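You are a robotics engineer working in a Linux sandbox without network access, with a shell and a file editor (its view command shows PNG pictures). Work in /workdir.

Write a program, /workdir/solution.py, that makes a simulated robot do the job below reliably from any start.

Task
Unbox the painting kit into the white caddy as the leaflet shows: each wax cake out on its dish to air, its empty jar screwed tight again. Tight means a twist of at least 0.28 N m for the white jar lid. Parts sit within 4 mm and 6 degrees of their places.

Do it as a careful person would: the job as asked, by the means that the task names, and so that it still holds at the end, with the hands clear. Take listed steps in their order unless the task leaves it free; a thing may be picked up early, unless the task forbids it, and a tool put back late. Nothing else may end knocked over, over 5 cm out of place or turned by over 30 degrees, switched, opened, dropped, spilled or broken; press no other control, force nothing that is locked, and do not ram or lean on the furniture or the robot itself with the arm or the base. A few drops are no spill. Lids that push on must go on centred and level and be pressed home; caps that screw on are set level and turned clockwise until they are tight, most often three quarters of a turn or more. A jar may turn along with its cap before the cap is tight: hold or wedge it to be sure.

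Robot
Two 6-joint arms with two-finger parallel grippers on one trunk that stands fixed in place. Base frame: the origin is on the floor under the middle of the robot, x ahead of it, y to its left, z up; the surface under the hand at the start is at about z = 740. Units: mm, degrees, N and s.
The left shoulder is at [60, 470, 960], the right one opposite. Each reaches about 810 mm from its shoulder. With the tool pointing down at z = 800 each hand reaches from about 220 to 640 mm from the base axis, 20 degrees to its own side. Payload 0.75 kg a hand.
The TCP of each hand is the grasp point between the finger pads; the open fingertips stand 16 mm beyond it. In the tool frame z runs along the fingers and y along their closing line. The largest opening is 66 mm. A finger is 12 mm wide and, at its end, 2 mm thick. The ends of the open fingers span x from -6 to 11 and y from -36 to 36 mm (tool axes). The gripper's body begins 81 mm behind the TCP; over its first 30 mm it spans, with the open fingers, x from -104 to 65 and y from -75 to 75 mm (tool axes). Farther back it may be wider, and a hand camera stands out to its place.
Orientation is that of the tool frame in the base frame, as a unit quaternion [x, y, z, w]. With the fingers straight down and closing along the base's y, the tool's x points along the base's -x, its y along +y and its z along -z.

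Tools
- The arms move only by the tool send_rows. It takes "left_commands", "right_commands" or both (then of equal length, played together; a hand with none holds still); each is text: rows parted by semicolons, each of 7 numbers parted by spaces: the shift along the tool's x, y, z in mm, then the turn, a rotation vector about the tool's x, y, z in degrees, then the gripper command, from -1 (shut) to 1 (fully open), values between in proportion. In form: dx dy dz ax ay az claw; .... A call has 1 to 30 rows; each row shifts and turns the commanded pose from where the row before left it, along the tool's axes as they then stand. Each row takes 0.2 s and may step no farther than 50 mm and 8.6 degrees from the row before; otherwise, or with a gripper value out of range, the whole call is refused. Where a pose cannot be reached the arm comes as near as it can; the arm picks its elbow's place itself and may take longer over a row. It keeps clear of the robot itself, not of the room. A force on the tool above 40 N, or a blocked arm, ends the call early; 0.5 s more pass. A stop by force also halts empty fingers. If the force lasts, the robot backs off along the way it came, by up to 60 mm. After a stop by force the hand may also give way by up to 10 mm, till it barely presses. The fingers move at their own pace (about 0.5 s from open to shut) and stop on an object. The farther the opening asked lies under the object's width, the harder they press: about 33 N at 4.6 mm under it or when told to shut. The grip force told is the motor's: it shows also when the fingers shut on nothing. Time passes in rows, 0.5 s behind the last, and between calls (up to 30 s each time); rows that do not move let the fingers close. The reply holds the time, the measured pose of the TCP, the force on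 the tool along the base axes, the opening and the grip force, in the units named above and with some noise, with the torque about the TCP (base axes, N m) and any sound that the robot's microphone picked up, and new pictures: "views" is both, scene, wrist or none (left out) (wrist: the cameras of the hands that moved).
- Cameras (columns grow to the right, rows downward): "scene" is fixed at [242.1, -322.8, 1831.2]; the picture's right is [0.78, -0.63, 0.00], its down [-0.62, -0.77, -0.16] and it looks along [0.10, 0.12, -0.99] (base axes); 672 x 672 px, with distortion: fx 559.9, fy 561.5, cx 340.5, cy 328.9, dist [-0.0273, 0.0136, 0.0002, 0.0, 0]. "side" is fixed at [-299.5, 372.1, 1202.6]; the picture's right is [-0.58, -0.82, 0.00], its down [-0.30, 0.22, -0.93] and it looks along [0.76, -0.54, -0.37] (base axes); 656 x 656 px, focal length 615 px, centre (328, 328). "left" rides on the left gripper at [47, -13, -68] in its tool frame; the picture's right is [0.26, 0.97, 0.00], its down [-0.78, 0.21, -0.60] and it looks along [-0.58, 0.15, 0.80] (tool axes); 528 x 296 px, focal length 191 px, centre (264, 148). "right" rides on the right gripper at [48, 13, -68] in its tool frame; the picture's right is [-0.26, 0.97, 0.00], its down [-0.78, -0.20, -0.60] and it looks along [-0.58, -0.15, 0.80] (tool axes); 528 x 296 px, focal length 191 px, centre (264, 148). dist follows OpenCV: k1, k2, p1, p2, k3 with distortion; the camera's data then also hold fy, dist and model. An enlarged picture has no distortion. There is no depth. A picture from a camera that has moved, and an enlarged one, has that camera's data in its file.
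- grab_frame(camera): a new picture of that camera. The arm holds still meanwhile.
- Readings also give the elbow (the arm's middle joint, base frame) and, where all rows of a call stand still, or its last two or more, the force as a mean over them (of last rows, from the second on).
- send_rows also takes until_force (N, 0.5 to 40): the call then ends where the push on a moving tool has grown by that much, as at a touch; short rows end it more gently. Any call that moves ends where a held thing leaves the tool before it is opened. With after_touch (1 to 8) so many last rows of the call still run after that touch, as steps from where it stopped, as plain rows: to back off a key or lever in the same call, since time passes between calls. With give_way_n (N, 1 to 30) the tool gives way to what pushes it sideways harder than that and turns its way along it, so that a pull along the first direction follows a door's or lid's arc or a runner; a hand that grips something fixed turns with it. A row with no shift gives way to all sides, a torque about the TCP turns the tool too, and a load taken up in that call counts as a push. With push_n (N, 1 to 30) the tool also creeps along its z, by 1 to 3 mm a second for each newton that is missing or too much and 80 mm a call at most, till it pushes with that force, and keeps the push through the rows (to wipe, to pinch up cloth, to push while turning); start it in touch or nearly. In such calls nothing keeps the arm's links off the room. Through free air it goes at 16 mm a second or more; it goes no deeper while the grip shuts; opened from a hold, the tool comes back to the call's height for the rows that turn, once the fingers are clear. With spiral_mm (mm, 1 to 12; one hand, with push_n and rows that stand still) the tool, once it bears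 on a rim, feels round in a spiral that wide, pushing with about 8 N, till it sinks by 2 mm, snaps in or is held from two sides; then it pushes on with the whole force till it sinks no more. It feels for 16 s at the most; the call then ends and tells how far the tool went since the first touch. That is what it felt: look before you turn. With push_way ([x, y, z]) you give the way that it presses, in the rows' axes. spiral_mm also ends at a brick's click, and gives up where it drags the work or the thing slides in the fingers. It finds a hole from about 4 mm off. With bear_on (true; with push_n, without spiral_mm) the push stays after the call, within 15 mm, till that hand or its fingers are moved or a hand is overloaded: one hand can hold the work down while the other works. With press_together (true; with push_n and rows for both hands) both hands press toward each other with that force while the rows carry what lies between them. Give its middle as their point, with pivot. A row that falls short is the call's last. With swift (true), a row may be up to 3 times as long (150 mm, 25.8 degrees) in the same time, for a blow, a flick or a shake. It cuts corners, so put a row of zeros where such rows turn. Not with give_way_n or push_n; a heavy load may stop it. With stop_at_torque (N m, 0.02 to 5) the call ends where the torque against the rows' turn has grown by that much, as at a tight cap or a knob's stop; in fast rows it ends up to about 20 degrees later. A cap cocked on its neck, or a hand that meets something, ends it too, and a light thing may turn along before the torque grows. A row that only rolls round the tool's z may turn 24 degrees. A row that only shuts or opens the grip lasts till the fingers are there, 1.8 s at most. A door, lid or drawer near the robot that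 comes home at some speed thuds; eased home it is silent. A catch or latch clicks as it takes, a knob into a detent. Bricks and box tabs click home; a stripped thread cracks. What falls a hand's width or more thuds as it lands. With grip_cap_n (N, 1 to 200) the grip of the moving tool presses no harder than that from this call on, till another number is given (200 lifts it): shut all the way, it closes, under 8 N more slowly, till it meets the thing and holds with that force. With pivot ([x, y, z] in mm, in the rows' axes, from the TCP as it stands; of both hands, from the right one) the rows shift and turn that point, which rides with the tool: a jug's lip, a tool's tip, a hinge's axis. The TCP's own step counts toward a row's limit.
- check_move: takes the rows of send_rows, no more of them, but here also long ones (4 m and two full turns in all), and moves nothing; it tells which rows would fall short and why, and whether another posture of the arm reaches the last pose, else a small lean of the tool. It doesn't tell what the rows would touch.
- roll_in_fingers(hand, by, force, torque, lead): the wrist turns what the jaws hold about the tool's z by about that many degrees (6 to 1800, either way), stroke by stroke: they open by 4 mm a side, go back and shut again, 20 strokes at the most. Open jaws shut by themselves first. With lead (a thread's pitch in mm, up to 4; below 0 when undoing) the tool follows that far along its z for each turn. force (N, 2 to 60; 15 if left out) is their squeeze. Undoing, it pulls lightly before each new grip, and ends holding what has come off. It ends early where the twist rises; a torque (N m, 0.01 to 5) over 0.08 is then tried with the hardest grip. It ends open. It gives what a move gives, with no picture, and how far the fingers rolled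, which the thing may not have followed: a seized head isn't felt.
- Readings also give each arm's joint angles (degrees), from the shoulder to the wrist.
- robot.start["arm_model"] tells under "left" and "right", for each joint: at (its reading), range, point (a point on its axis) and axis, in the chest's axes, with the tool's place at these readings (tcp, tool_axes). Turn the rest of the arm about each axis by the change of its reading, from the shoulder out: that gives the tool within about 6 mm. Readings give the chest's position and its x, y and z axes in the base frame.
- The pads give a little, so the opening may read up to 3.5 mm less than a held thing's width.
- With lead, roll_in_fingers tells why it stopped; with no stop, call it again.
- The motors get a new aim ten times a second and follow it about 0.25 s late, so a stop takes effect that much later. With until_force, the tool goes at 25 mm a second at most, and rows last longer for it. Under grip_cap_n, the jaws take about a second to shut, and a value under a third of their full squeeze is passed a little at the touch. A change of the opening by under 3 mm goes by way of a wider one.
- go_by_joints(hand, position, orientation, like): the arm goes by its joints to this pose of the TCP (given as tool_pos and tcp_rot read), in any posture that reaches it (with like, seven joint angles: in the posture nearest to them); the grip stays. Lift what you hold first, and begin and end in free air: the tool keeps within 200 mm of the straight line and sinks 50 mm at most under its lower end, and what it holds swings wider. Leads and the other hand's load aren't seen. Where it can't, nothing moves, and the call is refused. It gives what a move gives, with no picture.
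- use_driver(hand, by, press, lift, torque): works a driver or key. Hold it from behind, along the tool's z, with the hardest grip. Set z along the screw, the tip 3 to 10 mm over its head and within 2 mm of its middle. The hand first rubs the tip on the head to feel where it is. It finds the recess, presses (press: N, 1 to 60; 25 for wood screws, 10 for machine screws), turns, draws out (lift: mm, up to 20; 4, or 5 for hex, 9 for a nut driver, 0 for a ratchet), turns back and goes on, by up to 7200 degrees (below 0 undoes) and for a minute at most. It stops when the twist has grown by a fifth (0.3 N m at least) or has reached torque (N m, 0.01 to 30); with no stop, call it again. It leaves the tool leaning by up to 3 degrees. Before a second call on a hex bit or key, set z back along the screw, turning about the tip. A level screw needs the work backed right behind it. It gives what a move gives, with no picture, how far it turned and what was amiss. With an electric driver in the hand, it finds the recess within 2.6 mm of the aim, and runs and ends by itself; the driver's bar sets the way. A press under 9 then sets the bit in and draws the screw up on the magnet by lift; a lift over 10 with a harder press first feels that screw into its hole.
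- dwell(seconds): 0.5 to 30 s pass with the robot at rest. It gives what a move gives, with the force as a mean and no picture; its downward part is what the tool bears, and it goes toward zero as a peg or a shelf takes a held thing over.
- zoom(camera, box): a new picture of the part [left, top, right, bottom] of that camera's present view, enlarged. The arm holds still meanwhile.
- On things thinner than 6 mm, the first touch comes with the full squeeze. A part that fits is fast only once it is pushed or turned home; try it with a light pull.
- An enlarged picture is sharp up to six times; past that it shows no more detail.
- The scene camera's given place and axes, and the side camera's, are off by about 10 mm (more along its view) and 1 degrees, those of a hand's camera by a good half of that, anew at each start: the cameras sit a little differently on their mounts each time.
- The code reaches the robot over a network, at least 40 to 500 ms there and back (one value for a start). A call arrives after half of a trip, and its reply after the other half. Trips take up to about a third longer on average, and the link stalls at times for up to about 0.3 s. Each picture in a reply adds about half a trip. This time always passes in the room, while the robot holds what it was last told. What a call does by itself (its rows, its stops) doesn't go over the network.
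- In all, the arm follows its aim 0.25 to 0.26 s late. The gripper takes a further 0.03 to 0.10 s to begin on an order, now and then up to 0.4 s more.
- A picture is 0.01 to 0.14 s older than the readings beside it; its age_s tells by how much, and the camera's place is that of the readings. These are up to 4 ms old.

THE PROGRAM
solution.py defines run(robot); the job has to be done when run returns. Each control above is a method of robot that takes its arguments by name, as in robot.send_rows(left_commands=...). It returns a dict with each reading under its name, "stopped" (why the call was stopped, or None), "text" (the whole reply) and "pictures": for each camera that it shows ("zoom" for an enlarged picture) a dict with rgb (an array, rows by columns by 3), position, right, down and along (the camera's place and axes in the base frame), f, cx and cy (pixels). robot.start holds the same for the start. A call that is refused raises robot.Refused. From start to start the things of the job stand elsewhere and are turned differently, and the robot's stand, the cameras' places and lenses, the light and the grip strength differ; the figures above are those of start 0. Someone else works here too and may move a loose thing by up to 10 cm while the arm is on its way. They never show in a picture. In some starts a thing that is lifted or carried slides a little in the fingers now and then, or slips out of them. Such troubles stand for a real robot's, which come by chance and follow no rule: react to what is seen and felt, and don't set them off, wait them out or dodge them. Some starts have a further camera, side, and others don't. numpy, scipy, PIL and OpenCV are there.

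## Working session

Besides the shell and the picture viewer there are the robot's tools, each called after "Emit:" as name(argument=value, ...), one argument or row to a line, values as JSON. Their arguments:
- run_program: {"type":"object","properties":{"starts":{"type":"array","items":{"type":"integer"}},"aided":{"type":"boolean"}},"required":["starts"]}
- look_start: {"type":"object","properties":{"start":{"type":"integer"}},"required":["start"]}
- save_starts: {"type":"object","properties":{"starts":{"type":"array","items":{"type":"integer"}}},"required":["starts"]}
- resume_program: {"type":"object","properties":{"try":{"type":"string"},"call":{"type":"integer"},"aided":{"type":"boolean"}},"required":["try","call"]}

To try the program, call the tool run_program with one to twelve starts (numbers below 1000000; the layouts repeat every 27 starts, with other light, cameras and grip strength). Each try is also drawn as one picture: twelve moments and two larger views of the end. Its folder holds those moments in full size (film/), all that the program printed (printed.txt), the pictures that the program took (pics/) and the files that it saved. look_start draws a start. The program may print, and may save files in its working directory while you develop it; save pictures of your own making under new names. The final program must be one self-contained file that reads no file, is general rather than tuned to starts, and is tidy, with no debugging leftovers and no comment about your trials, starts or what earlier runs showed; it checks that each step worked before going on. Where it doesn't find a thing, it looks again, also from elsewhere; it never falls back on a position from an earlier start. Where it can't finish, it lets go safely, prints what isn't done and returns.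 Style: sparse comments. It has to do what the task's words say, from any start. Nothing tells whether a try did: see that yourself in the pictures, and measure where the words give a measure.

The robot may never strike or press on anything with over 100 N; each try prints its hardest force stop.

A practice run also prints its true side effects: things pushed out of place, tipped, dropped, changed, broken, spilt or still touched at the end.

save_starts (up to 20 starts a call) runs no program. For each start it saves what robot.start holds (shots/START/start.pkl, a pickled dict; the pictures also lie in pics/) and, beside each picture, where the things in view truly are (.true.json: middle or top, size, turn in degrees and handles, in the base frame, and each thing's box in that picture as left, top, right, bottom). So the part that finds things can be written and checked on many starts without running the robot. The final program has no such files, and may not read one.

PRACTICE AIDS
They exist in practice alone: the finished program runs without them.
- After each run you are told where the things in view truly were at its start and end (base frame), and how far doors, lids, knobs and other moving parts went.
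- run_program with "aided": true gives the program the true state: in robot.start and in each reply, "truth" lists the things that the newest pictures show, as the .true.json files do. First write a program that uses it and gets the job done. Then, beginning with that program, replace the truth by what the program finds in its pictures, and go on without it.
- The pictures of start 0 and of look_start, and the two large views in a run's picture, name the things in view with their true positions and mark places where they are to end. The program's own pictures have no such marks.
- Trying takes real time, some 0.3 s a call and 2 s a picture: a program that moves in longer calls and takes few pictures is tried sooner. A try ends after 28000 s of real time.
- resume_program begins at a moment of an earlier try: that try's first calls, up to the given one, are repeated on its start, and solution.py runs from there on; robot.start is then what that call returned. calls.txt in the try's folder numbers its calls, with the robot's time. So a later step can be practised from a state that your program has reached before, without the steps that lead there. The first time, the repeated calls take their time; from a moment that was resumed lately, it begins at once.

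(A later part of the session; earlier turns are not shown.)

```bash
cd /workdir; cut -c1-210 runs/013_start27/out.txt | head -150
```

```text
SURVEY 13 t 6.4 C [ 470. -155.    0.] []
     pink wax cake [-104.99  330.01  758.  ] tilt 0.0 err [ 0.01  0.01 -0.  ] true tilt 0 yaw -90.0 
     blue wax cake [-104.97  234.1   757.99] tilt 0.0 err [ 0.03  0.1  -0.01] true tilt 0 yaw -90.0 
     jar [-79.08 363.77 768.5 ] tilt 0.1 err [-0.08 -0.24  0.  ] true tilt 0 yaw -45.0 
     jar [-130.84  418.44  756.41] tilt 0.8 err [ 0.16 -0.58  0.91] true tilt 0 yaw -142.0 
     lilac tray [-47.02 235.14 761.02] tilt 0.0 err [-0.02  0.14  0.02] true tilt 0 yaw -116.0 
     lilac tray [ 51.07 290.03 761.  ] tilt 0.0 err [ 0.07  0.03 -0.  ] true tilt 0 yaw -79.0 
     pink tube [  80.94 -428.96  766.99] tilt 0.0 err [-0.06  0.04 -0.01] true tilt 0 yaw 128.0 
     blue tube [   8.   -190.88  780.  ] tilt 0.0 err [-0.    0.12 -0.  ] true tilt 0 yaw 7.0 
     pink pen [ -43.05 -227.38  777.4 ] tilt 90.0 err [-0.05 -0.38 -0.6 ] true tilt 90 yaw 90.0 
     blue pen [ -43.09 -337.49  777.4 ] tilt 90.0 err [-0.09 -0.49 -0.6 ] true tilt 90 yaw 90.0 
     tweezers [ -42.85 -282.08  773.5 ] tilt 90.0 err [ 0.15 -0.08 -0.5 ] true tilt 90 yaw 90.0 
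TRANSFER 13 t 6.4 real 48 pink wax cake left 34 34 [-104.99  330.01  758.  ] -> [-61.  36. 766.] final 0+2 q [ 55.  51.  74. -21.  84. -32.] [  63.   62.   47.  -20.   40. -145.]
  grip 15 (40,) 40.2 0.1 F [-4.1  7.2 -1.1]
  grip 17 (66.0,) 65.9 0.0 F [-2.6  3.5 -0.6]
  look 19 left  [ 6.09 -3.13 -0.45  0.46  0.76 -2.68] F [-2.6  3.5 -0.6]
  look 21 left  [ 0.5   0.64  0.16 -0.12  0.13 -0.21] F [-3.8  8.8 -0.1]
  look 23 left  [-1.63  0.8   0.49  0.07  0.32 -0.04] F [ 4.5 -6.4 -3.1]
  seek pink wax cake q 0.96 shown 1.00 tint 0.93 [-105.04  330.07  758.11] tilt 0.0 err [-0.04  0.07  0.11] true tilt 0 yaw -90.0 
  settle [-0.05  0.08 -0.48] -> [-0.05  0.08 -0.48  0.09  0.06 -0.15] 0.2 in 0 F [-2.8  3.9  2.1]
  settle [-0.75  1.15 -0.59] -> [ 0.15 -1.14 -0.22 -0.2  -0.27  0.06] 1.5 in 3 F [-2.5  3.6  0.7]
  look 29 left  [ 0.08 -0.16 -0.07  0.   -0.02  0.11] F [-2.5  3.6  0.7]
  seek pink wax cake q 0.96 shown 1.00 tint 1.00 [-104.99  329.99  758.03] tilt 0.0 err [ 0.01 -0.01  0.03] true tilt 0 yaw -90.0 
  settle [ 0.12 -1.07 -0.22] -> [ 0.7  -0.16  0.08 -0.12 -0.19  0.06] 0.9 in 3 F [-1.8  2.8  2.1]
  grip 33 (0, 5) 27.7 7.0 F [ 0.4 -0.5  1.1]
  look 36 left  [ 0.18  0.16  0.35  0.01 -0.1  -0.  ] F [-3.1  8.2  1.7]
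  hold q 0.79 shown 0.62 d [-0.07 -0.02  0.18 -0.01 -0.05 -0.01] w 27.7 [-61.92  35.58 791.94] tilt 0.2 err [ 0.08 -0.42 -0.06] true tilt 0 yaw 144.0
  settle [ 1.48 -1.67  2.98] -> [-0.83 -0.07 -0.5   0.06  0.18 -0.16] 0.8 in 1 F [-2.5  6.6  1. ]
  look 39 left  [ 0.08  0.23 -0.28  0.05  0.03  0.02] F [-2.5  6.6  1. ]
  hold q 0.86 shown 0.62 d [-0.07 -0.01  0.17 -0.    0.   -0.  ] w 27.7 [-60.    36.3  774.06] tilt 0.2 err [-0.    0.3   0.06] true tilt 0 yaw 145.0
  settle [-0.94 -0.28 -1.04] -> [-0.94 -0.28 -1.04  0.01  0.15 -0.18] 0.9 in 0 F [-2.5  6.6  1. ]
    lower [1.45 1.09 1.95] [-2.3, 6.6, 1.1]
  grip 41 (41,) 41.7 0.4 F [-1.8  4.8  3. ]
  look 43 left  [ 0.87 -0.99  3.42 -0.41 -0.18  0.02] F [ 2.6 -3.7 -3.5]
  seek pink wax cake q 0.92 shown 1.00 tint 0.79 [-59.55  36.97 766.04] tilt 0.0 err [ 0.45 -0.03  0.04] true tilt 0 yaw 145.0 
  => placed [1.75 0.04 0.01]
TRANSFER 43 t 82.9 real 137 blue wax cake right 24 24 [-104.97  234.1   757.99] -> [-61. -36. 766.] final 1+0 q [  66.   56.   58.  -21.   50. -126.] [32. 48. 73. 13. 80. 27.]
  grip 46 (40,) 40.2 0.1 F [-4.2 -3.9 -1.7]
  grip 48 (66.0,) 65.9 0.1 F [-3.6 -3.1 -0.2]
  look 50 right  [ 2.06 -4.72  0.86  0.96  0.84  2.4 ] F [-3.6 -3.1 -0.2]
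  look 52 right  [-1.04  0.25  0.14 -0.01  0.27  0.05] F [ 4.8  3.7 -0.5]
  look 54 right  [ 0.88  0.89 -0.4  -0.03 -0.08 -0.07] F [-3.  -6.8  0.9]
  seek blue wax cake q 0.96 shown 1.00 tint 0.82 [-104.76  233.85  757.94] tilt 0.0 err [ 0.24 -0.15 -0.06] true tilt 0 yaw -90.0 
  settle [ 0.6  -0.14  0.57] -> [ 0.6  -0.14  0.57  0.19 -0.07 -0.02] 0.6 in 0 F [-0.2 -0.7  1.9]
  settle [-0.44 -0.31 -1.43] -> [-0.44 -0.5  -0.44 -0.07  0.09 -0.01] 0.9 in 1 F [1.7 3.5 0.5]
  look 58 right  [-0.13 -0.06  0.13  0.01  0.01 -0.03] F [1.7 3.5 0.5]
  seek blue wax cake q 0.96 shown 1.00 tint 0.97 [-104.74  233.97  757.88] tilt 0.0 err [ 0.26 -0.03 -0.12] true tilt 0 yaw -90.0 
  settle [-0.29 -0.32 -0.63] -> [-0.29 -0.32 -0.63 -0.07  0.09  0.02] 0.6 in 0 F [1.7 3.5 0.5]
  grip 59 (0, 5) 27.7 6.8 F [1.2 2.6 3.1]
  look 63 right  [-0.15 -0.08 -0.8   0.01 -0.1   0.09] F [-0.4 -0.9  1.5]
  hold q 0.71 shown 0.67 d [-0.37 -0.01  0.26 -0.01  0.15 -0.  ] w 27.7 [-61.7  -37.29 793.52] tilt 0.1 err [ 0.3   0.71 -0.48] true tilt 0 yaw 66.0
  settle [0.15 0.48 1.6 ] -> [-0.06 -0.52  0.19 -0.08  0.09 -0.11] 0.4 in 2 F [ 2.9  3.  -2.7]
  look 67 right  [ 0.16  0.16  0.23  0.06 -0.06 -0.01] F [ 2.9  3.  -2.7]
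  hold q 0.56 shown 0.67 d [-0.08  0.01  0.21 -0.   -0.01 -0.  ] w 27.7 [-60.75 -35.29 773.79] tilt 0.2 err [ 0.25  0.71 -0.21] true tilt 0 yaw 66.0
  settle [-0.21 -0.69 -0.81] -> [-0.21 -0.69 -0.81 -0.14  0.16 -0.1 ] 0.6 in 0 F [ 2.9  3.  -2.7]
    lower [1.71 0.58 1.49] [-3.2, -1.1, 2.1]
  grip 69 (41,) 40.6 0.3 F [-0.8  0.3  4.1]
  look 71 right  [-0.21 -0.07  0.07 -0.01  0.05 -0.01] F [ 2.2  2.2 -2.9]
  seek blue wax cake q 0.96 shown 1.00 tint 0.97 [-59.32 -35.27 765.93] tilt 0.0 err [-0.32 -0.27 -0.07] true tilt 0 yaw 66.0 
  => placed [1.83 0.07 0.02]
TRANSFER 71 t 139.5 real 213 jar left 24 24 [-79.08 363.77 768.5 ] -> [-61.  105.  772.5] final 0+0 q [ 47.  40.  86. -17.  71. -32.] [ 53.  52.  63.  15.  44. 147.]
  look 74 left  [-0.14 -0.82  0.25 -0.08  0.04 -0.03] F [-3.2  3.3  1.5]
  seek jar q 0.95 shown 1.00 tint 1.00 [-78.69 363.95 768.29] tilt 0.1 err [ 0.31 -0.05 -0.21] true tilt 0 yaw -45.0 
  settle [-1.06 -0.38  0.14] -> [ 0.24  0.01 -0.17 -0.39 -0.34  0.12] 0.4 in 3 F [-1.9  1.5  0.5]
  settle [-1.45 -0.05 -0.63] -> [-0.54 -0.17  0.88  0.12  0.07  0.13] 0.9 in 1 F [ 2.1 -2.3  0.3]
  look 81 left  [-0.44 -0.05  0.29  0.02  0.02 -0.01] F [ 2.1 -2.3  0.3]
  seek jar q 0.91 shown 0.91 tint 1.00 [-78.68 363.91 768.16] tilt 0.1 err [ 0.32 -0.09 -0.34] true tilt 0 yaw -45.0 
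  settle [-0.08 -0.17  0.45] -> [-0.08 -0.17  0.45  0.11  0.07  0.14] 0.5 in 0 F [ 2.1 -2.3  0.3]
  grip 82 (0, 20) 42.1 17.5 F [0.3 0.6 0.8]
  look 86 left  [-0.57  0.83 -0.74  0.12  0.07 -0.02] F [-0.5  0.6  2.4]
  hold q 0.92 shown 0.70 d [-1.09  0.1   0.25  0.15  1.08  0.07] w 42.1 [-61.5  105.28 805.39] tilt 1.4 err [ 0.51  0.25 -1.1 ] true tilt 1 yaw 145.0
  settle [ 1.73 -1.53  3.4 ] -> [ 0.    0.07 -0.11 -0.32  0.15  0.16] 0.5 in 1 F [-4.3  5.8  0. ]
  look 89 left  [ 0.12 -0.03  0.13  0.   -0.01 -0.13] F [-4.3  5.8  0. ]
  hold q 0.92 shown 0.70 d [-0.19  0.04  0.21  0.05 -0.09  0.02] w 42.1 [-60.93 105.08 784.43] tilt 0.5 err [ 0.07  0.09 -1.07] true tilt 1 yaw 145.0
  settle [-0.04  0.04 -0.98] -> [-0.04  0.04 -0.98 -0.42  0.2   0.29] 0.7 in 0 F [-4.3  5.8  0. ]
    lower [-0.26  0.06  1.46] [0.5, -0.3, 1.9]
    lower [-0.27  0.85 -0.94] [-4.6, 5.6, 2.2]
  grip 92 (55,) 55.0 0.2 F [-5.   4.9  1. ]
  look 94 left  [-0.17  0.03 -0.16  0.01  0.03  0.09] F [ 1.2 -0.8 -3.3]
  seek jar q 0.81 shown 1.00 tint 1.00 [-60.84 106.1  772.37] tilt 0.0 err [ 0.16  1.1  -0.13] true tilt 0 yaw 145.0 
  => placed [1.11 0.13 0.04]
TRANSFER 94 t 181.4 real 280 jar left 11 12 [-130.84  418.44  756.41] -> [-137.   120.   764.5]  0+0 q [ 42.  26. 114. -10.  47. -30.] [  65.   49.   67.   -9.   53. -138.]
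  look 97 left NOT FIXED [0. 0. 0. 0. 0. 0.] F [ 0.2 -0.3  1.8]
  seek jar q 0.90 shown 1.00 tint 1.00 [-130.6   419.53  755.41] tilt 0.0 err [ 0.4   0.53 -0.09] true tilt 0 yaw -142.0 
  settle [-0.25  1.12 -0.92] -> [-0.54  0.34 -0.92  0.42  0.16 -0.24] 0.7 in 1 F [-0.5  0.   1.1]
  settle [-0.53  0.54 -0.16] -> [-0.53  0.54 -0.16  0.06  0.23 -0.1 ] 1.0 in 0 F [-0.9 -0.2  1.9]
  look 101 left NOT FIXED [0. 0. 0. 0. 0. 0.] F [-0.9 -0.2  1.9]
  seek jar q 0.92 shown 0.96 tint 0.90 [-130.85  419.82  754.96] tilt 0.2 err [ 0.15  0.82 -0.54] true tilt 0 yaw -142.0 
  settle [-0.75  0.8  -0.63] -> [-0.54  0.71 -0.53  0.12  0.21 -0.12] 1.2 in 3 F [-1.6  1.6  1.2]
  grip 105 (0, 20) 42.1 19.3 F [-0.7  0.8  2.3]
  look 108 left  [-0.09  0.35 -0.15  0.03  0.    0.03] F [-2.   4.2  1.4]
  hold q 0.90 shown 0.71 d [-0.35  0.05  0.19  0.1   1.25  0.02] w 42.1 [-138.92  121.19  786.  ] tilt 0.8 err [ 0.1  -0.82  0.5 ] true tilt 0 yaw 90.0
  settle [0.11 0.73 0.24] -> [ 0.11  0.73  0.24 -0.12  0.14  0.1 ] 0.4 in 0 F [-3.6  6.5  1. ]
  look 110 left  [ 0.08 -0.06 -0.16 -0.01  0.02 -0.01] F [-3.6  6.5  1. ]
  hold q 0.90 shown 0.71 d [-0.06 -0.03  0.06 -0.1  -0.05 -0.02] w 42.1 [-137.02  119.28  769.03] tilt 0.0 err [-0.02  0.28 -0.47] true tilt 1 yaw 90.0
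  settle [ 0.21  0.72 -0.54] -> [ 0.21  0.72 -0.54 -0.07 -0.1  -0.2 ] 0.7 in 0 F [ 0.3 -2.1  0.6]
  grip 112 (55,) 55.0 0.1 F [ 1.1 -1.1  1.4]
  look 114 left  [-0.02 -0.1  -0.19 -0.01  0.   -0.01] F [ 0.8 -1.2 -3. ]
  seek jar q 0.88 shown 1.00 tint 1.00 [-137.08  119.84  764.39] tilt 0.0 err [-0.08 -0.16 -0.11] true tilt 0 yaw 90.0 
  => down [0.18 0.11 0.04]
TRANSFER 114 t 220.5 real 340 jar right 12 12 [-137.08  119.84  764.39] -> [ -61.  -105.   772.5] final 0+0 q [  62.   40.   86.  -14.   47. -119.] [28. 34. 96.  5. 61. 28.]
  look 117 right  [ 0.18  0.31 -0.13 -0.04 -0.02 -0.05] F [-2.3 -4.4  1.2]
  seek jar q 0.97 shown 1.00 tint 1.00 [-137.03  119.82  764.23] tilt 0.1 err [-0.03 -0.18 -0.27] true tilt 0 yaw 90.0 
  settle [-0.6   0.   -0.44] -> [-0.6   0.   -0.44  0.   -0.14  0.36] 0.6 in 0 F [1.2 1.7 1. ]
  settle [-0.03  1.15  0.45] -> [ 0.26  0.25  0.45  0.03 -0.07 -0.01] 0.5 in 1 F [-1.4 -1.8  1.6]
  look 121 right  [ 0.01  0.22  0.06  0.02 -0.02  0.04] F [-1.4 -1.8  1.6]
  seek jar q 0.96 shown 0.92 tint 1.00 [-137.07  119.96  764.23] tilt 0.1 err [-0.06 -0.04 -0.27] true tilt 0 yaw 90.0 
  settle [0.19 0.18 0.39] -> [ 0.19  0.18  0.39 -0.01 -0.12 -0.05] 0.4 in 0 F [-1.4 -1.8  1.6]
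  grip 122 (0, 20) 41.3 19.7 F [-0.5  0.3  1.8]
  look 126 right  [-0.08  0.04 -0.19 -0.04  0.04  0.04] F [1.4 0.5 1.1]
  hold q 0.84 shown 0.68 d [-0.07 -0.06  0.   -0.1   0.35 -0.02] w 41.3 [ -61.34 -107.05  805.85] tilt 0.5 err [-0.36 -0.05 -0.65] true tilt 0 yaw -102.0
  settle [-1.64 -0.44  0.72] -> [-0.55 -0.13 -0.87 -0.09  0.14 -0.39] 1.6 in 6 F [-0.6  0.4 -2.2]
  look 134 right  [ 0.37 -0.05  0.11 -0.01  0.01 -0.01] F [-0.6  0.4 -2.2]
  hold q 0.83 shown 0.74 d [ 0.46  0.24 -0.45  0.37 -1.19  0.08] w 41.3 [ -60.41 -104.7   786.01] tilt 1.3 err [-0.38  0.3   0.51] true tilt 1 yaw -102.0
  settle [-0.21 -0.43 -2.64] -> [ 0.07  0.41 -0.6  -0.09  0.07  0.02] 0.9 in 2 F [-4.3 -1.4  0.3]
    lower [3.03 1.65 7.99] [-3.4, -1.8, 11.2]
    lower [2.93 1.75 7.49] [-1.8, -1.8, 13.6]
  settle [1.32 0.8  1.4 ] -> [-0.11 -0.19 -0.21 -0.19  0.08 -0.12] 0.8 in 4 F [ 3.   2.1 -4.2]
  look 144 right  [-0.1  -0.06 -0.04 -0.03  0.01  0.03] F [ 3.   2.1 -4.2]
  hold q 0.81 shown 0.68 d [-0.17  0.02 -0.23  0.01  0.65  0.01] w 41.3 [ -60.75 -104.82  784.85] tilt 0.6 err [-0.76  0.18  0.35] true tilt 1 yaw -102.0
  settle [-0.42 -0.15 -1.29] -> [-0.42 -0.15 -1.29 -0.15 -0.57 -0.15] 0.9 in 0 F [ 3.   2.1 -4.2]
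    lower [0.02 0.24 2.56] [0.7, 0.0, 0.6]
    lower [0.21 0.42 0.85] [2.1, 1.4, 1.8]
  grip 147 (55,) 55.4 0.0 F [-0.1 -0.8  1.4]
  look 149 right  [-0.    0.21  0.33  0.04 -0.01 -0.01] F [ 0.8 -0.2 -3.1]
  seek jar q 0.93 shown 1.00 tint 1.00 [ -60.41 -105.31  772.46] tilt 0.0 err [-0.41 -0.31 -0.04] true tilt 0 yaw -103.0 
  => placed [0.67 0.04 0.04]
TRANSFER 149 t 278.2 real 439 lilac tray left 15 15 [-47.02 235.14 761.02] -> [-137.   90.  757.]  0+0 q [42. 46. 75. 17. 55. 98.] [ 61.  53.  61.   9.  51. 149.]
  look 153 left  [-0.14 -0.13  0.03 -0.05  0.05 -0.03] F [-4.4  2.3  1.9]
  seek lilac tray q 0.97 shown 1.00 tint 0.79 [-46.74 234.98 761.  ] tilt 0.1 err [ 0.26 -0.02 -0.  ] true tilt 0 yaw -116.0 
  settle [ 0.64 -0.38  1.06] -> [ 0.64 -0.38  1.06 -0.18 -0.25 -0.01] 0.8 in 0 F [-4.4  3.7  2.1]
  settle [ 0.06 -0.13 -0.05] -> [ 0.06 -0.13 -0.05 -0.14 -0.07 -0.14] 0.2 in 0 F [ 0.5 -0.2  1.7]
  look 156 left  [ 0.04 -0.09  0.04 -0.    0.02  0.02] F [ 0.5 -0.2  1.7]
  seek lilac tray q 0.96 shown 0.99 tint 0.74 [-46.89 234.88 760.76] tilt 0.3 err [ 0.11 -0.12 -0.24] true tilt 0 yaw -116.0 
  settle [-0.1  -0.08 -0.35] -> [-0.1  -0.08 -0.35 -0.34  0.   -0.2 ] 0.3 in 0 F [ 0.5 -0.2  1.7]
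  grip 157 (0, 20) 47.2 18.6 F [ 0.5 -1.1  3.2]
  look 160 left  [ 0.09  0.52 -0.32  0.05 -0.03 -0.02] F [-2.3  5.4  0.9]
  hold q 0.90 shown 0.80 d [-0.02  0.01 -0.11  0.07  0.21 -0.17] w 47.2 [-137.36   90.04  781.58] tilt 0.6 err [-0.36  0.04  0.58] true tilt 0 yaw -90.0
  settle [ 0.37 -1.16  0.82] -> [ 0.37 -1.16  0.82 -0.15 -0.27  0.02] 0.9 in 0 F [-1.9  5.3  1.1]
  look 162 left  [0.16 0.01 0.03 0.01 0.   0.02] F [-1.9  5.3  1.1]
  hold q 0.90 shown 0.80 d [ 0.01 -0.   -0.01 -0.01  0.    0.  ] w 47.2 [-137.28   91.2   761.2 ] tilt 0.3 err [-0.28  0.2   0.2 ] true tilt 1 yaw -90.0
  settle [-1.61  0.34 -0.51] -> [-1.61  0.34 -0.51  0.06  0.12  0.03] 0.8 in 0 F [-0.7  1.4  2.5]
  grip 164 (60,) 60.1 0.1 F [-1.   1.3  1.2]
  look 166 left  [-0.12  0.18 -0.09  0.03 -0.02  0.02] F [ 0.2 -2.4 -3.9]
  seek lilac tray q 0.99 shown 1.00 tint 0.74 [-135.6    89.68  757.14] tilt 0.1 err [0.4  0.68 0.14] true tilt 0 yaw -90.0 
  => down [1.44 0.14 0.1 ]
TRANSFER 166 t 313.1 real 488 lilac tray right 0 0 [-135.6    89.68  757.14] -> [ -1. -62. 768.] final 0+0 q [ 59.  40.  87.  -1.  53. -28.] [ 34.  36.  91.  -1.  52. -53.]
  look 170 right  [-0.    0.46 -0.08  0.03 -0.03  0.07] F [-2.5 -4.6  2.2]
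  seek lilac tray q 0.93 shown 0.73 tint 1.00 [-135.93   89.66  757.42] tilt 0.2 err [0.07 0.66 0.42] true tilt 0 yaw -90.0 
  settle [ 0.54 -0.14 -0.31] -> [ 0.54 -0.14 -0.31  0.07 -0.24  0.12] 0.6 in 0 F [-0.1  0.1  0.9]
```

View /workdir/runs/013_start33/film.png

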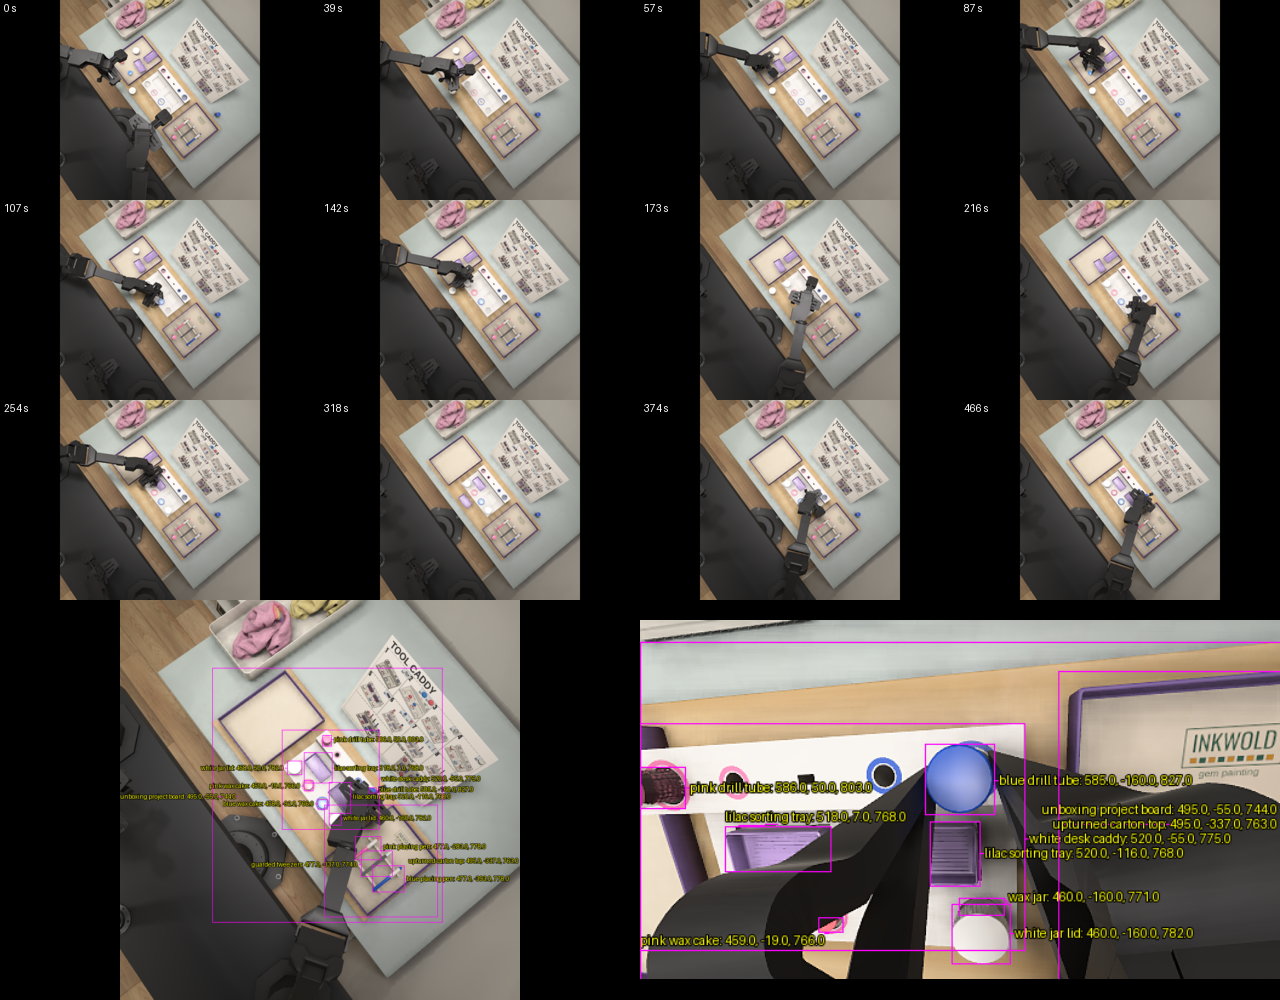

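```bash
cd /workdir; cut -c1-200 runs/013_start27/out.txt | sed -n '150,200p' | grep -v "^    \w\|^  File\|^     " | head -40; echo; grep -n "TRANSFER\|TROUBLE\|=>\|NOT FIX\|   !" runs/013_start33/out.txt | cut -c1-200; tail -n 75 runs/013_start33/out.txt | cut -c1-200 | head -62
```

```text
  settle [ 0.54 -0.14 -0.31] -> [ 0.54 -0.14 -0.31  0.07 -0.24  0.12] 0.6 in 0 F [-0.1  0.1  0.9]
  settle [ 0.35 -0.11  0.48] -> [ 0.35 -0.11  0.48  0.16 -0.22  0.12] 0.5 in 0 F [ 0.5 -0.3  1.4]
  look 173 right  [-0.18  0.09 -0.23  0.01  0.02 -0.01] F [ 0.5 -0.3  1.4]
  seek lilac tray q 0.73 shown 0.56 tint 0.56 [-136.63   89.73  757.78] tilt 0.5 err [-0.63  0.73  0.78] true tilt 0 yaw -90.0 
  settle [-0.23 -0.07  0.96] -> [-0.23 -0.07  0.96 -0.   -0.49  0.08] 1.0 in 0 F [ 0.5 -0.3  1.4]
  grip 174 (0, 20) 2.0 20.1 F [0.7 0.  5.2]
  look 177 right  [-0.16 -0.15 -0.33 -0.03 -0.04  0.08] F [ 1.2 -0.1  0.8]
  hold q 0.73 shown 0.47 d [ 0.25  0.05  1.01 -0.01 -0.25  0.13] w 2.0 [ -1.49 -62.58 794.89] tilt 0.3 err [ 0.51  0.42 -0.11] true tilt 0 yaw -90.0
  settle [-0.26  0.17  0.3 ] -> [-0.26  0.17  0.3  -0.26 -0.08  0.1 ] 0.5 in 0 F [0.1 0.5 1. ]
  look 179 right  [ 0.11  0.22 -0.02  0.01 -0.01  0.  ] F [0.1 0.5 1. ]
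  hold q 0.75 shown 0.47 d [ 0.02  0.02  0.09  0.01 -0.05 -0.02] w 2.0 [ -0.67 -61.95 776.55] tilt 0.3 err [ 0.33  0.05 -0.45] true tilt 0 yaw -90.0
  settle [-0.34 -0.   -0.59] -> [-0.34 -0.   -0.59 -0.32 -0.06  0.07] 0.7 in 0 F [0.1 0.5 1. ]
  grip 181 (14.4,) 14.0 0.1 F [1.5 0.3 2.2]
  look 183 right  [ 0.19 -0.14  0.35  0.01  0.02  0.03] F [ 2.   0.5 -3.2]
  seek lilac tray q 0.88 shown 0.73 tint 0.81 [ -1.16 -61.7  768.24] tilt 0.2 err [-0.16  0.3   0.24] true tilt 0 yaw -90.0 
  => placed [0.33 0.24 0.18]
TRANSFER 183 t 347.7 real 533 lilac tray left -15 -15 [ 51.07 290.03 761.  ] -> [-137.   90.  757.]  1+2 q [ 33.  49.  69.  13.  52. -51.] [ 61.  54.  59.   9.  53. -31.]
  look 186 left  [-0.11  0.23  0.09 -0.09 -0.06  0.  ] F [-5.2  3.6  0.6]
  seek lilac tray q 0.74 shown 0.99 tint 0.44 [ 51.11 289.75 760.88] tilt 0.1 err [ 0.11 -0.25 -0.12] true tilt 0 yaw -79.0 
  settle [ 0.29  0.38 -0.26] -> [ 0.29  0.38 -0.26  0.05 -0.18 -0.2 ] 0.5 in 0 F [ 1.  -0.8  2. ]
  settle [ 0.28  0.57 -1.49] -> [-0.43 -0.15  0.34 -0.25  0.36 -0.08] 0.7 in 2 F [ 2.3 -1.3 -0.5]
  look 191 left  [-0.12  0.04  0.31  0.02  0.02  0.  ] F [ 2.3 -1.3 -0.5]
  seek lilac tray q 0.27 shown 0.96 tint 0.09 [ 51.12 289.7  760.84] tilt 0.2 err [ 0.12 -0.3  -0.16] true tilt 0 yaw -79.0 
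TROUBLE 191 Trouble the lilac tray is not to be seen
SURVEY 202 t 371.3 C [ 470. -155.    0.] []
Traceback (most recent call last):
<run_path>.Trouble: the lilac tray is not to be seen

During handling of the above exception, another exception occurred:

Traceback (most recent call last):

13:TRANSFER 12 t 6.1 real 45 pink wax cake left 24 24 [-104.93  330.03  758.  ] -> [-61.  36. 766.] final 0+1 q [ 38.  40.  92. -19.  67. -36.] [  54.   53.   62.  -14.   44. -148.]
36:  => placed [0.64 0.06 0.02]
37:TRANSFER 41 t 74.7 real 125 blue wax cake left 34 34 [-104.91  234.1   757.99] -> [-61. -36. 766.] final 0+2 q [29. 52. 69. 21. 82. 39.] [ 53.  61.  50.  13.  37. 150.]
56:  => placed [1.01 0.03 0.01]
57:TRANSFER 60 t 109.3 real 174 jar left 12 12 [ 12.94 322.7  768.49] -> [-61.  105.  772.5] final 0+0 q [ 30.  46.  72. -17.  64. -74.] [ 45.  50.  64.   4.  56. 139.]
77:  => placed [1.06 0.19 0.1 ]
78:TRANSFER 91 t 156.5 real 250 jar right 24 24 [-160.89  127.88  764.49] -> [ -61.  -105.   772.5] final 0+0 q [ 58.  51.  67.  15.  41. 146.] [28. 48. 70. 23. 72. 59.]
102:  => placed [1.   0.32 0.06]
103:TRANSFER 134 t 219.4 real 352 lilac tray left 25 25 [-28.04 232.1  761.02] -> [ -1.  62. 768.] final 0+2 q [27. 39. 91. 30. 45. 84.] [ 42.  59.  50.  19.  56. 119.]
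122:  => placed [1.08 0.05 0.04]
123:TRANSFER 160 t 261.0 real 415 lilac tray left 15 15 [ 64.11 240.03 760.99] -> [-137.   30.  757.]  0+0 q [  33.   53.   62.  -14.   52. -143.] [ 55.  53.  63.   7.  52. 137.]
141:  => down [0.81 0.24 0.12]
142:TRANSFER 186 t 308.8 real 484 lilac tray right -0 0 [-137.04   29.19  757.24] -> [ -1. -62. 768.] final 0+1 q [ 57.  49.  69.  -2.  61. 148.] [ 40.  53.  58.  -2.  67. 131.]
162:  => down [1.64 4.77 0.05]
163:TRANSFER 208 t 348.3 real 536 lilac tray right -0 0 [ -0.19 -60.56 772.77] -> [ -1. -62. 768.] final 1+1 q [ 40.  53.  57.  -2.  68. 131.] [ 40.  53.  58.  -2.  67. 131.]
182:  => placed [1.32 0.24 0.2 ]
183:TRANSFER 236 t 376.9 real 580 pink tube right 48 48 [-132.   -251.74  780.  ] -> [ 65. 105. 803.] final 0+6 q [ 36.  48.  78. -16.  98. -14.] [  47.   62.   45.  -13.   24. -164.]
205:  => placed [0.73 0.09 0.03]
206:TRANSFER 269 t 425.2 real 655 blue tube right 24 24 [ 165.93 -312.93  766.99] -> [  65. -105.  803.] final 0+0 q [  13.   52.   62.  -15.   43. -146.] [  35.   44.   71.  -16.   43. -146.]
207:  look 271 right NOT FIXED [0. 0. 0. 0. 0. 0.] F [-4.4 -0.7  0.8]
211:  look 274 right NOT FIXED [0. 0. 0. 0. 0. 0.] F [-2.2 -0.7  1.1]
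235:TROUBLE 306 Trouble the blue tube does not go into its place
244:    old(self,m); say('  =>','placed' if m.thing.placed else 'down',misplacement(m.thing,m.thing.pose,m.goal))
  look 256 right  [-0.1   0.04  0.01 -0.03  0.02  0.02] F [ 5.3  5.2 -0.6]
  hold q 0.70 shown 0.63 d [-0.15  0.01  0.07  0.02 -0.22  0.03] w 24.0 [ 64.16 106.08 832.03] tilt 0.1 err [0.16 0.08 0.03] true tilt 1 yaw -106.0
  settle [ 0.76 -1.   -1.04] -> [ 0.21 -0.09  0.98 -0.16 -0.04 -0.24] 0.9 in 6 F [ 3.7  4.4 -0.2]
    lower [-0.7  -0.75 20.53] [-3.5, -4.3, 1.8]
    lower [ 0.92  0.14 16.89] [-1.0, 0.0, 1.9]
    lower [-0.69  0.17 12.43] [1.1, 1.6, 0.2]
    lower [-0.19 -0.07  1.04] [-2.6, -2.8, 2.1]
  grip 267 (37,) 36.9 0.2 F [-7.3 -8.2  1.5]
  look 269 right  [-0.06  0.17 -0.03  0.01  0.04 -0.  ] F [ 0.5  1.3 -3.4]
  seek pink tube q 0.72 shown 0.96 tint 1.00 [ 65.45 104.43 802.91] tilt 0.0 err [-0.55 -0.57 -0.09] true tilt 0 yaw -106.0 
  => placed [0.73 0.09 0.03]
TRANSFER 269 t 425.2 real 655 blue tube right 24 24 [ 165.93 -312.93  766.99] -> [  65. -105.  803.] final 0+0 q [  13.   52.   62.  -15.   43. -146.] [  35.   44.   71.  -16.   43. -146.]
  look 271 right NOT FIXED [0. 0. 0. 0. 0. 0.] F [-4.4 -0.7  0.8]
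  seek blue tube q 0.96 shown 1.00 tint 0.91 [ 166.21 -312.56  766.87] tilt 0.0 err [ 0.21  0.44 -0.13] true tilt 0 yaw 170.0 
  settle [-0.51  0.69  0.15] -> [-0.51  0.69  0.15 -0.03  0.22  0.25] 0.9 in 0 F [-3.3 -1.8  2. ]
  settle [ 0.26 -0.29  0.79] -> [ 0.26 -0.29  0.79 -0.11 -0.13  0.04] 0.8 in 0 F [-2.2 -0.7  1.1]
  look 274 right NOT FIXED [0. 0. 0. 0. 0. 0.] F [-2.2 -0.7  1.1]
  seek blue tube q 0.96 shown 1.00 tint 0.84 [ 165.85 -312.6   766.57] tilt 0.1 err [-0.15  0.4  -0.43] true tilt 0 yaw 170.0 
  settle [-0.12 -0.32  0.48] -> [-0.12 -0.32  0.48 -0.14 -0.15  0.04] 0.5 in 0 F [-2.2 -0.7  1.1]
  grip 275 (0, 20) 24.0 18.8 F [-3.  -1.2  1.8]
  look 278 right  [-0.27 -0.29 -0.23  0.02  0.02  0.  ] F [-0.3  0.   1.3]
  hold q 0.79 shown 0.55 d [-0.14 -0.    0.44 -0.01  0.11 -0.  ] w 24.0 [  62.4  -100.47  853.93] tilt 0.3 err [ 0.4  -0.47 -1.07] true tilt 0 yaw -169.0
  settle [-0.72 -0.96 -1.11] -> [-0.07 -0.13 -0.34 -0.29 -0.17 -0.17] 1.0 in 3 F [0.2 0.  0. ]
  look 283 right  [ 0.16 -0.21 -0.13 -0.03 -0.04 -0.02] F [0.2 0.  0. ]
  hold q 0.83 shown 0.55 d [-0.12 -0.    0.1  -0.01 -0.09 -0.01] w 24.0 [  65.1  -104.95  832.07] tilt 0.3 err [ 0.1   0.05 -0.93] true tilt 0 yaw -169.0
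  settle [-0.2   0.07 -1.09] -> [-0.2   0.07 -1.09 -0.23 -0.21 -0.15] 0.7 in 0 F [0.2 0.  0. ]
    lower [ 2.07 -0.43 23.35] [0.0, -0.4, 6.0]
    lower [ 2.07 -0.14 23.05] [-5.1, -4.3, 7.8]
  settle [-0.86  0.04  1.58] -> [-0.45 -0.18  0.46  0.12 -0.54  0.03] 0.7 in 1 F [ 0.   0.3 -3.9]
  look 288 right  [-0.02 -0.09  0.17  0.01 -0.01  0.01] F [ 0.   0.3 -3.9]
  hold q 0.83 shown 0.55 d [ 0.04  0.01 -0.02  0.02 -0.17  0.01] w 24.0 [  65.2  -104.96  831.69] tilt 0.7 err [ 0.2   0.04 -1.31] true tilt 2 yaw -169.0
  settle [-0.53 -0.09 -0.76] -> [-0.53 -0.09 -0.76  0.11 -0.7   0.01] 0.9 in 0 F [ 0.   0.3 -3.9]
    lower [ 4.78  1.03 23.84] [1.7, 1.8, 10.5]
    lower [ 2.01  0.24 24.67] [8.2, 5.4, -1.4]
  settle [ 0.23  1.28 -2.79] -> [-0.3   0.53 -0.13  0.09 -0.07 -0.05] 1.4 in 6 F [-2.7 -0.4  0. ]
  look 298 right  [-0.26  0.09 -0.04  0.02 -0.   -0.01] F [-2.7 -0.4  0. ]
  hold q 0.87 shown 0.55 d [ 0.36 -0.01 -0.12 -0.02 -0.28 -0.01] w 24.0 [  65.28 -105.42  832.34] tilt 0.4 err [ 1.28  0.58 -0.66] true tilt 4 yaw -169.0
  settle [-0.44  0.35 -1.38] -> [-0.12  0.09  1.43  0.04 -0.06  0.06] 1.0 in 6 F [2.8 1.8 0.9]
    lower [ 1.02  0.68 23.41] [0.4, 0.0, 5.5]
    lower [ 1.52  0.62 23.21] [2.8, 1.3, 7.7]
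TROUBLE 306 Trouble the blue tube does not go into its place
Traceback (most recent call last):
  File "solution.py", line 1949, in put_away
    self.hands.transfer(move)
    ~~~~~~~~~~~~~~~~~~~^^^^^^
  File "solution.py", line 1982, in <lambda>
    setattr(cls,name,lambda self,*a,**k: f(old,self,*a,**k))
                                         ~^^^^^^^^^^^^^^^^^
  File "solution.py", line 2030, in _
    old(self,m); say('  =>','placed' if m.thing.placed else 'down',misplacement(m.thing,m.thing.pose,m.goal))
    ~~~^^^^^^^^
  File "solution.py", line 1902, in transfer
    self.place(move)
    ~~~~~~~~~~^^^^^^
  File "solution.py", line 1859, in place
    raise Trouble("the %s does not go into its place" % thing.name)
<run_path>.Trouble: the blue tube does not go into its place

During handling of the above exception, another exception occurred:

Traceback (most recent call last):
  File "solution.py", line 2042, in run
```

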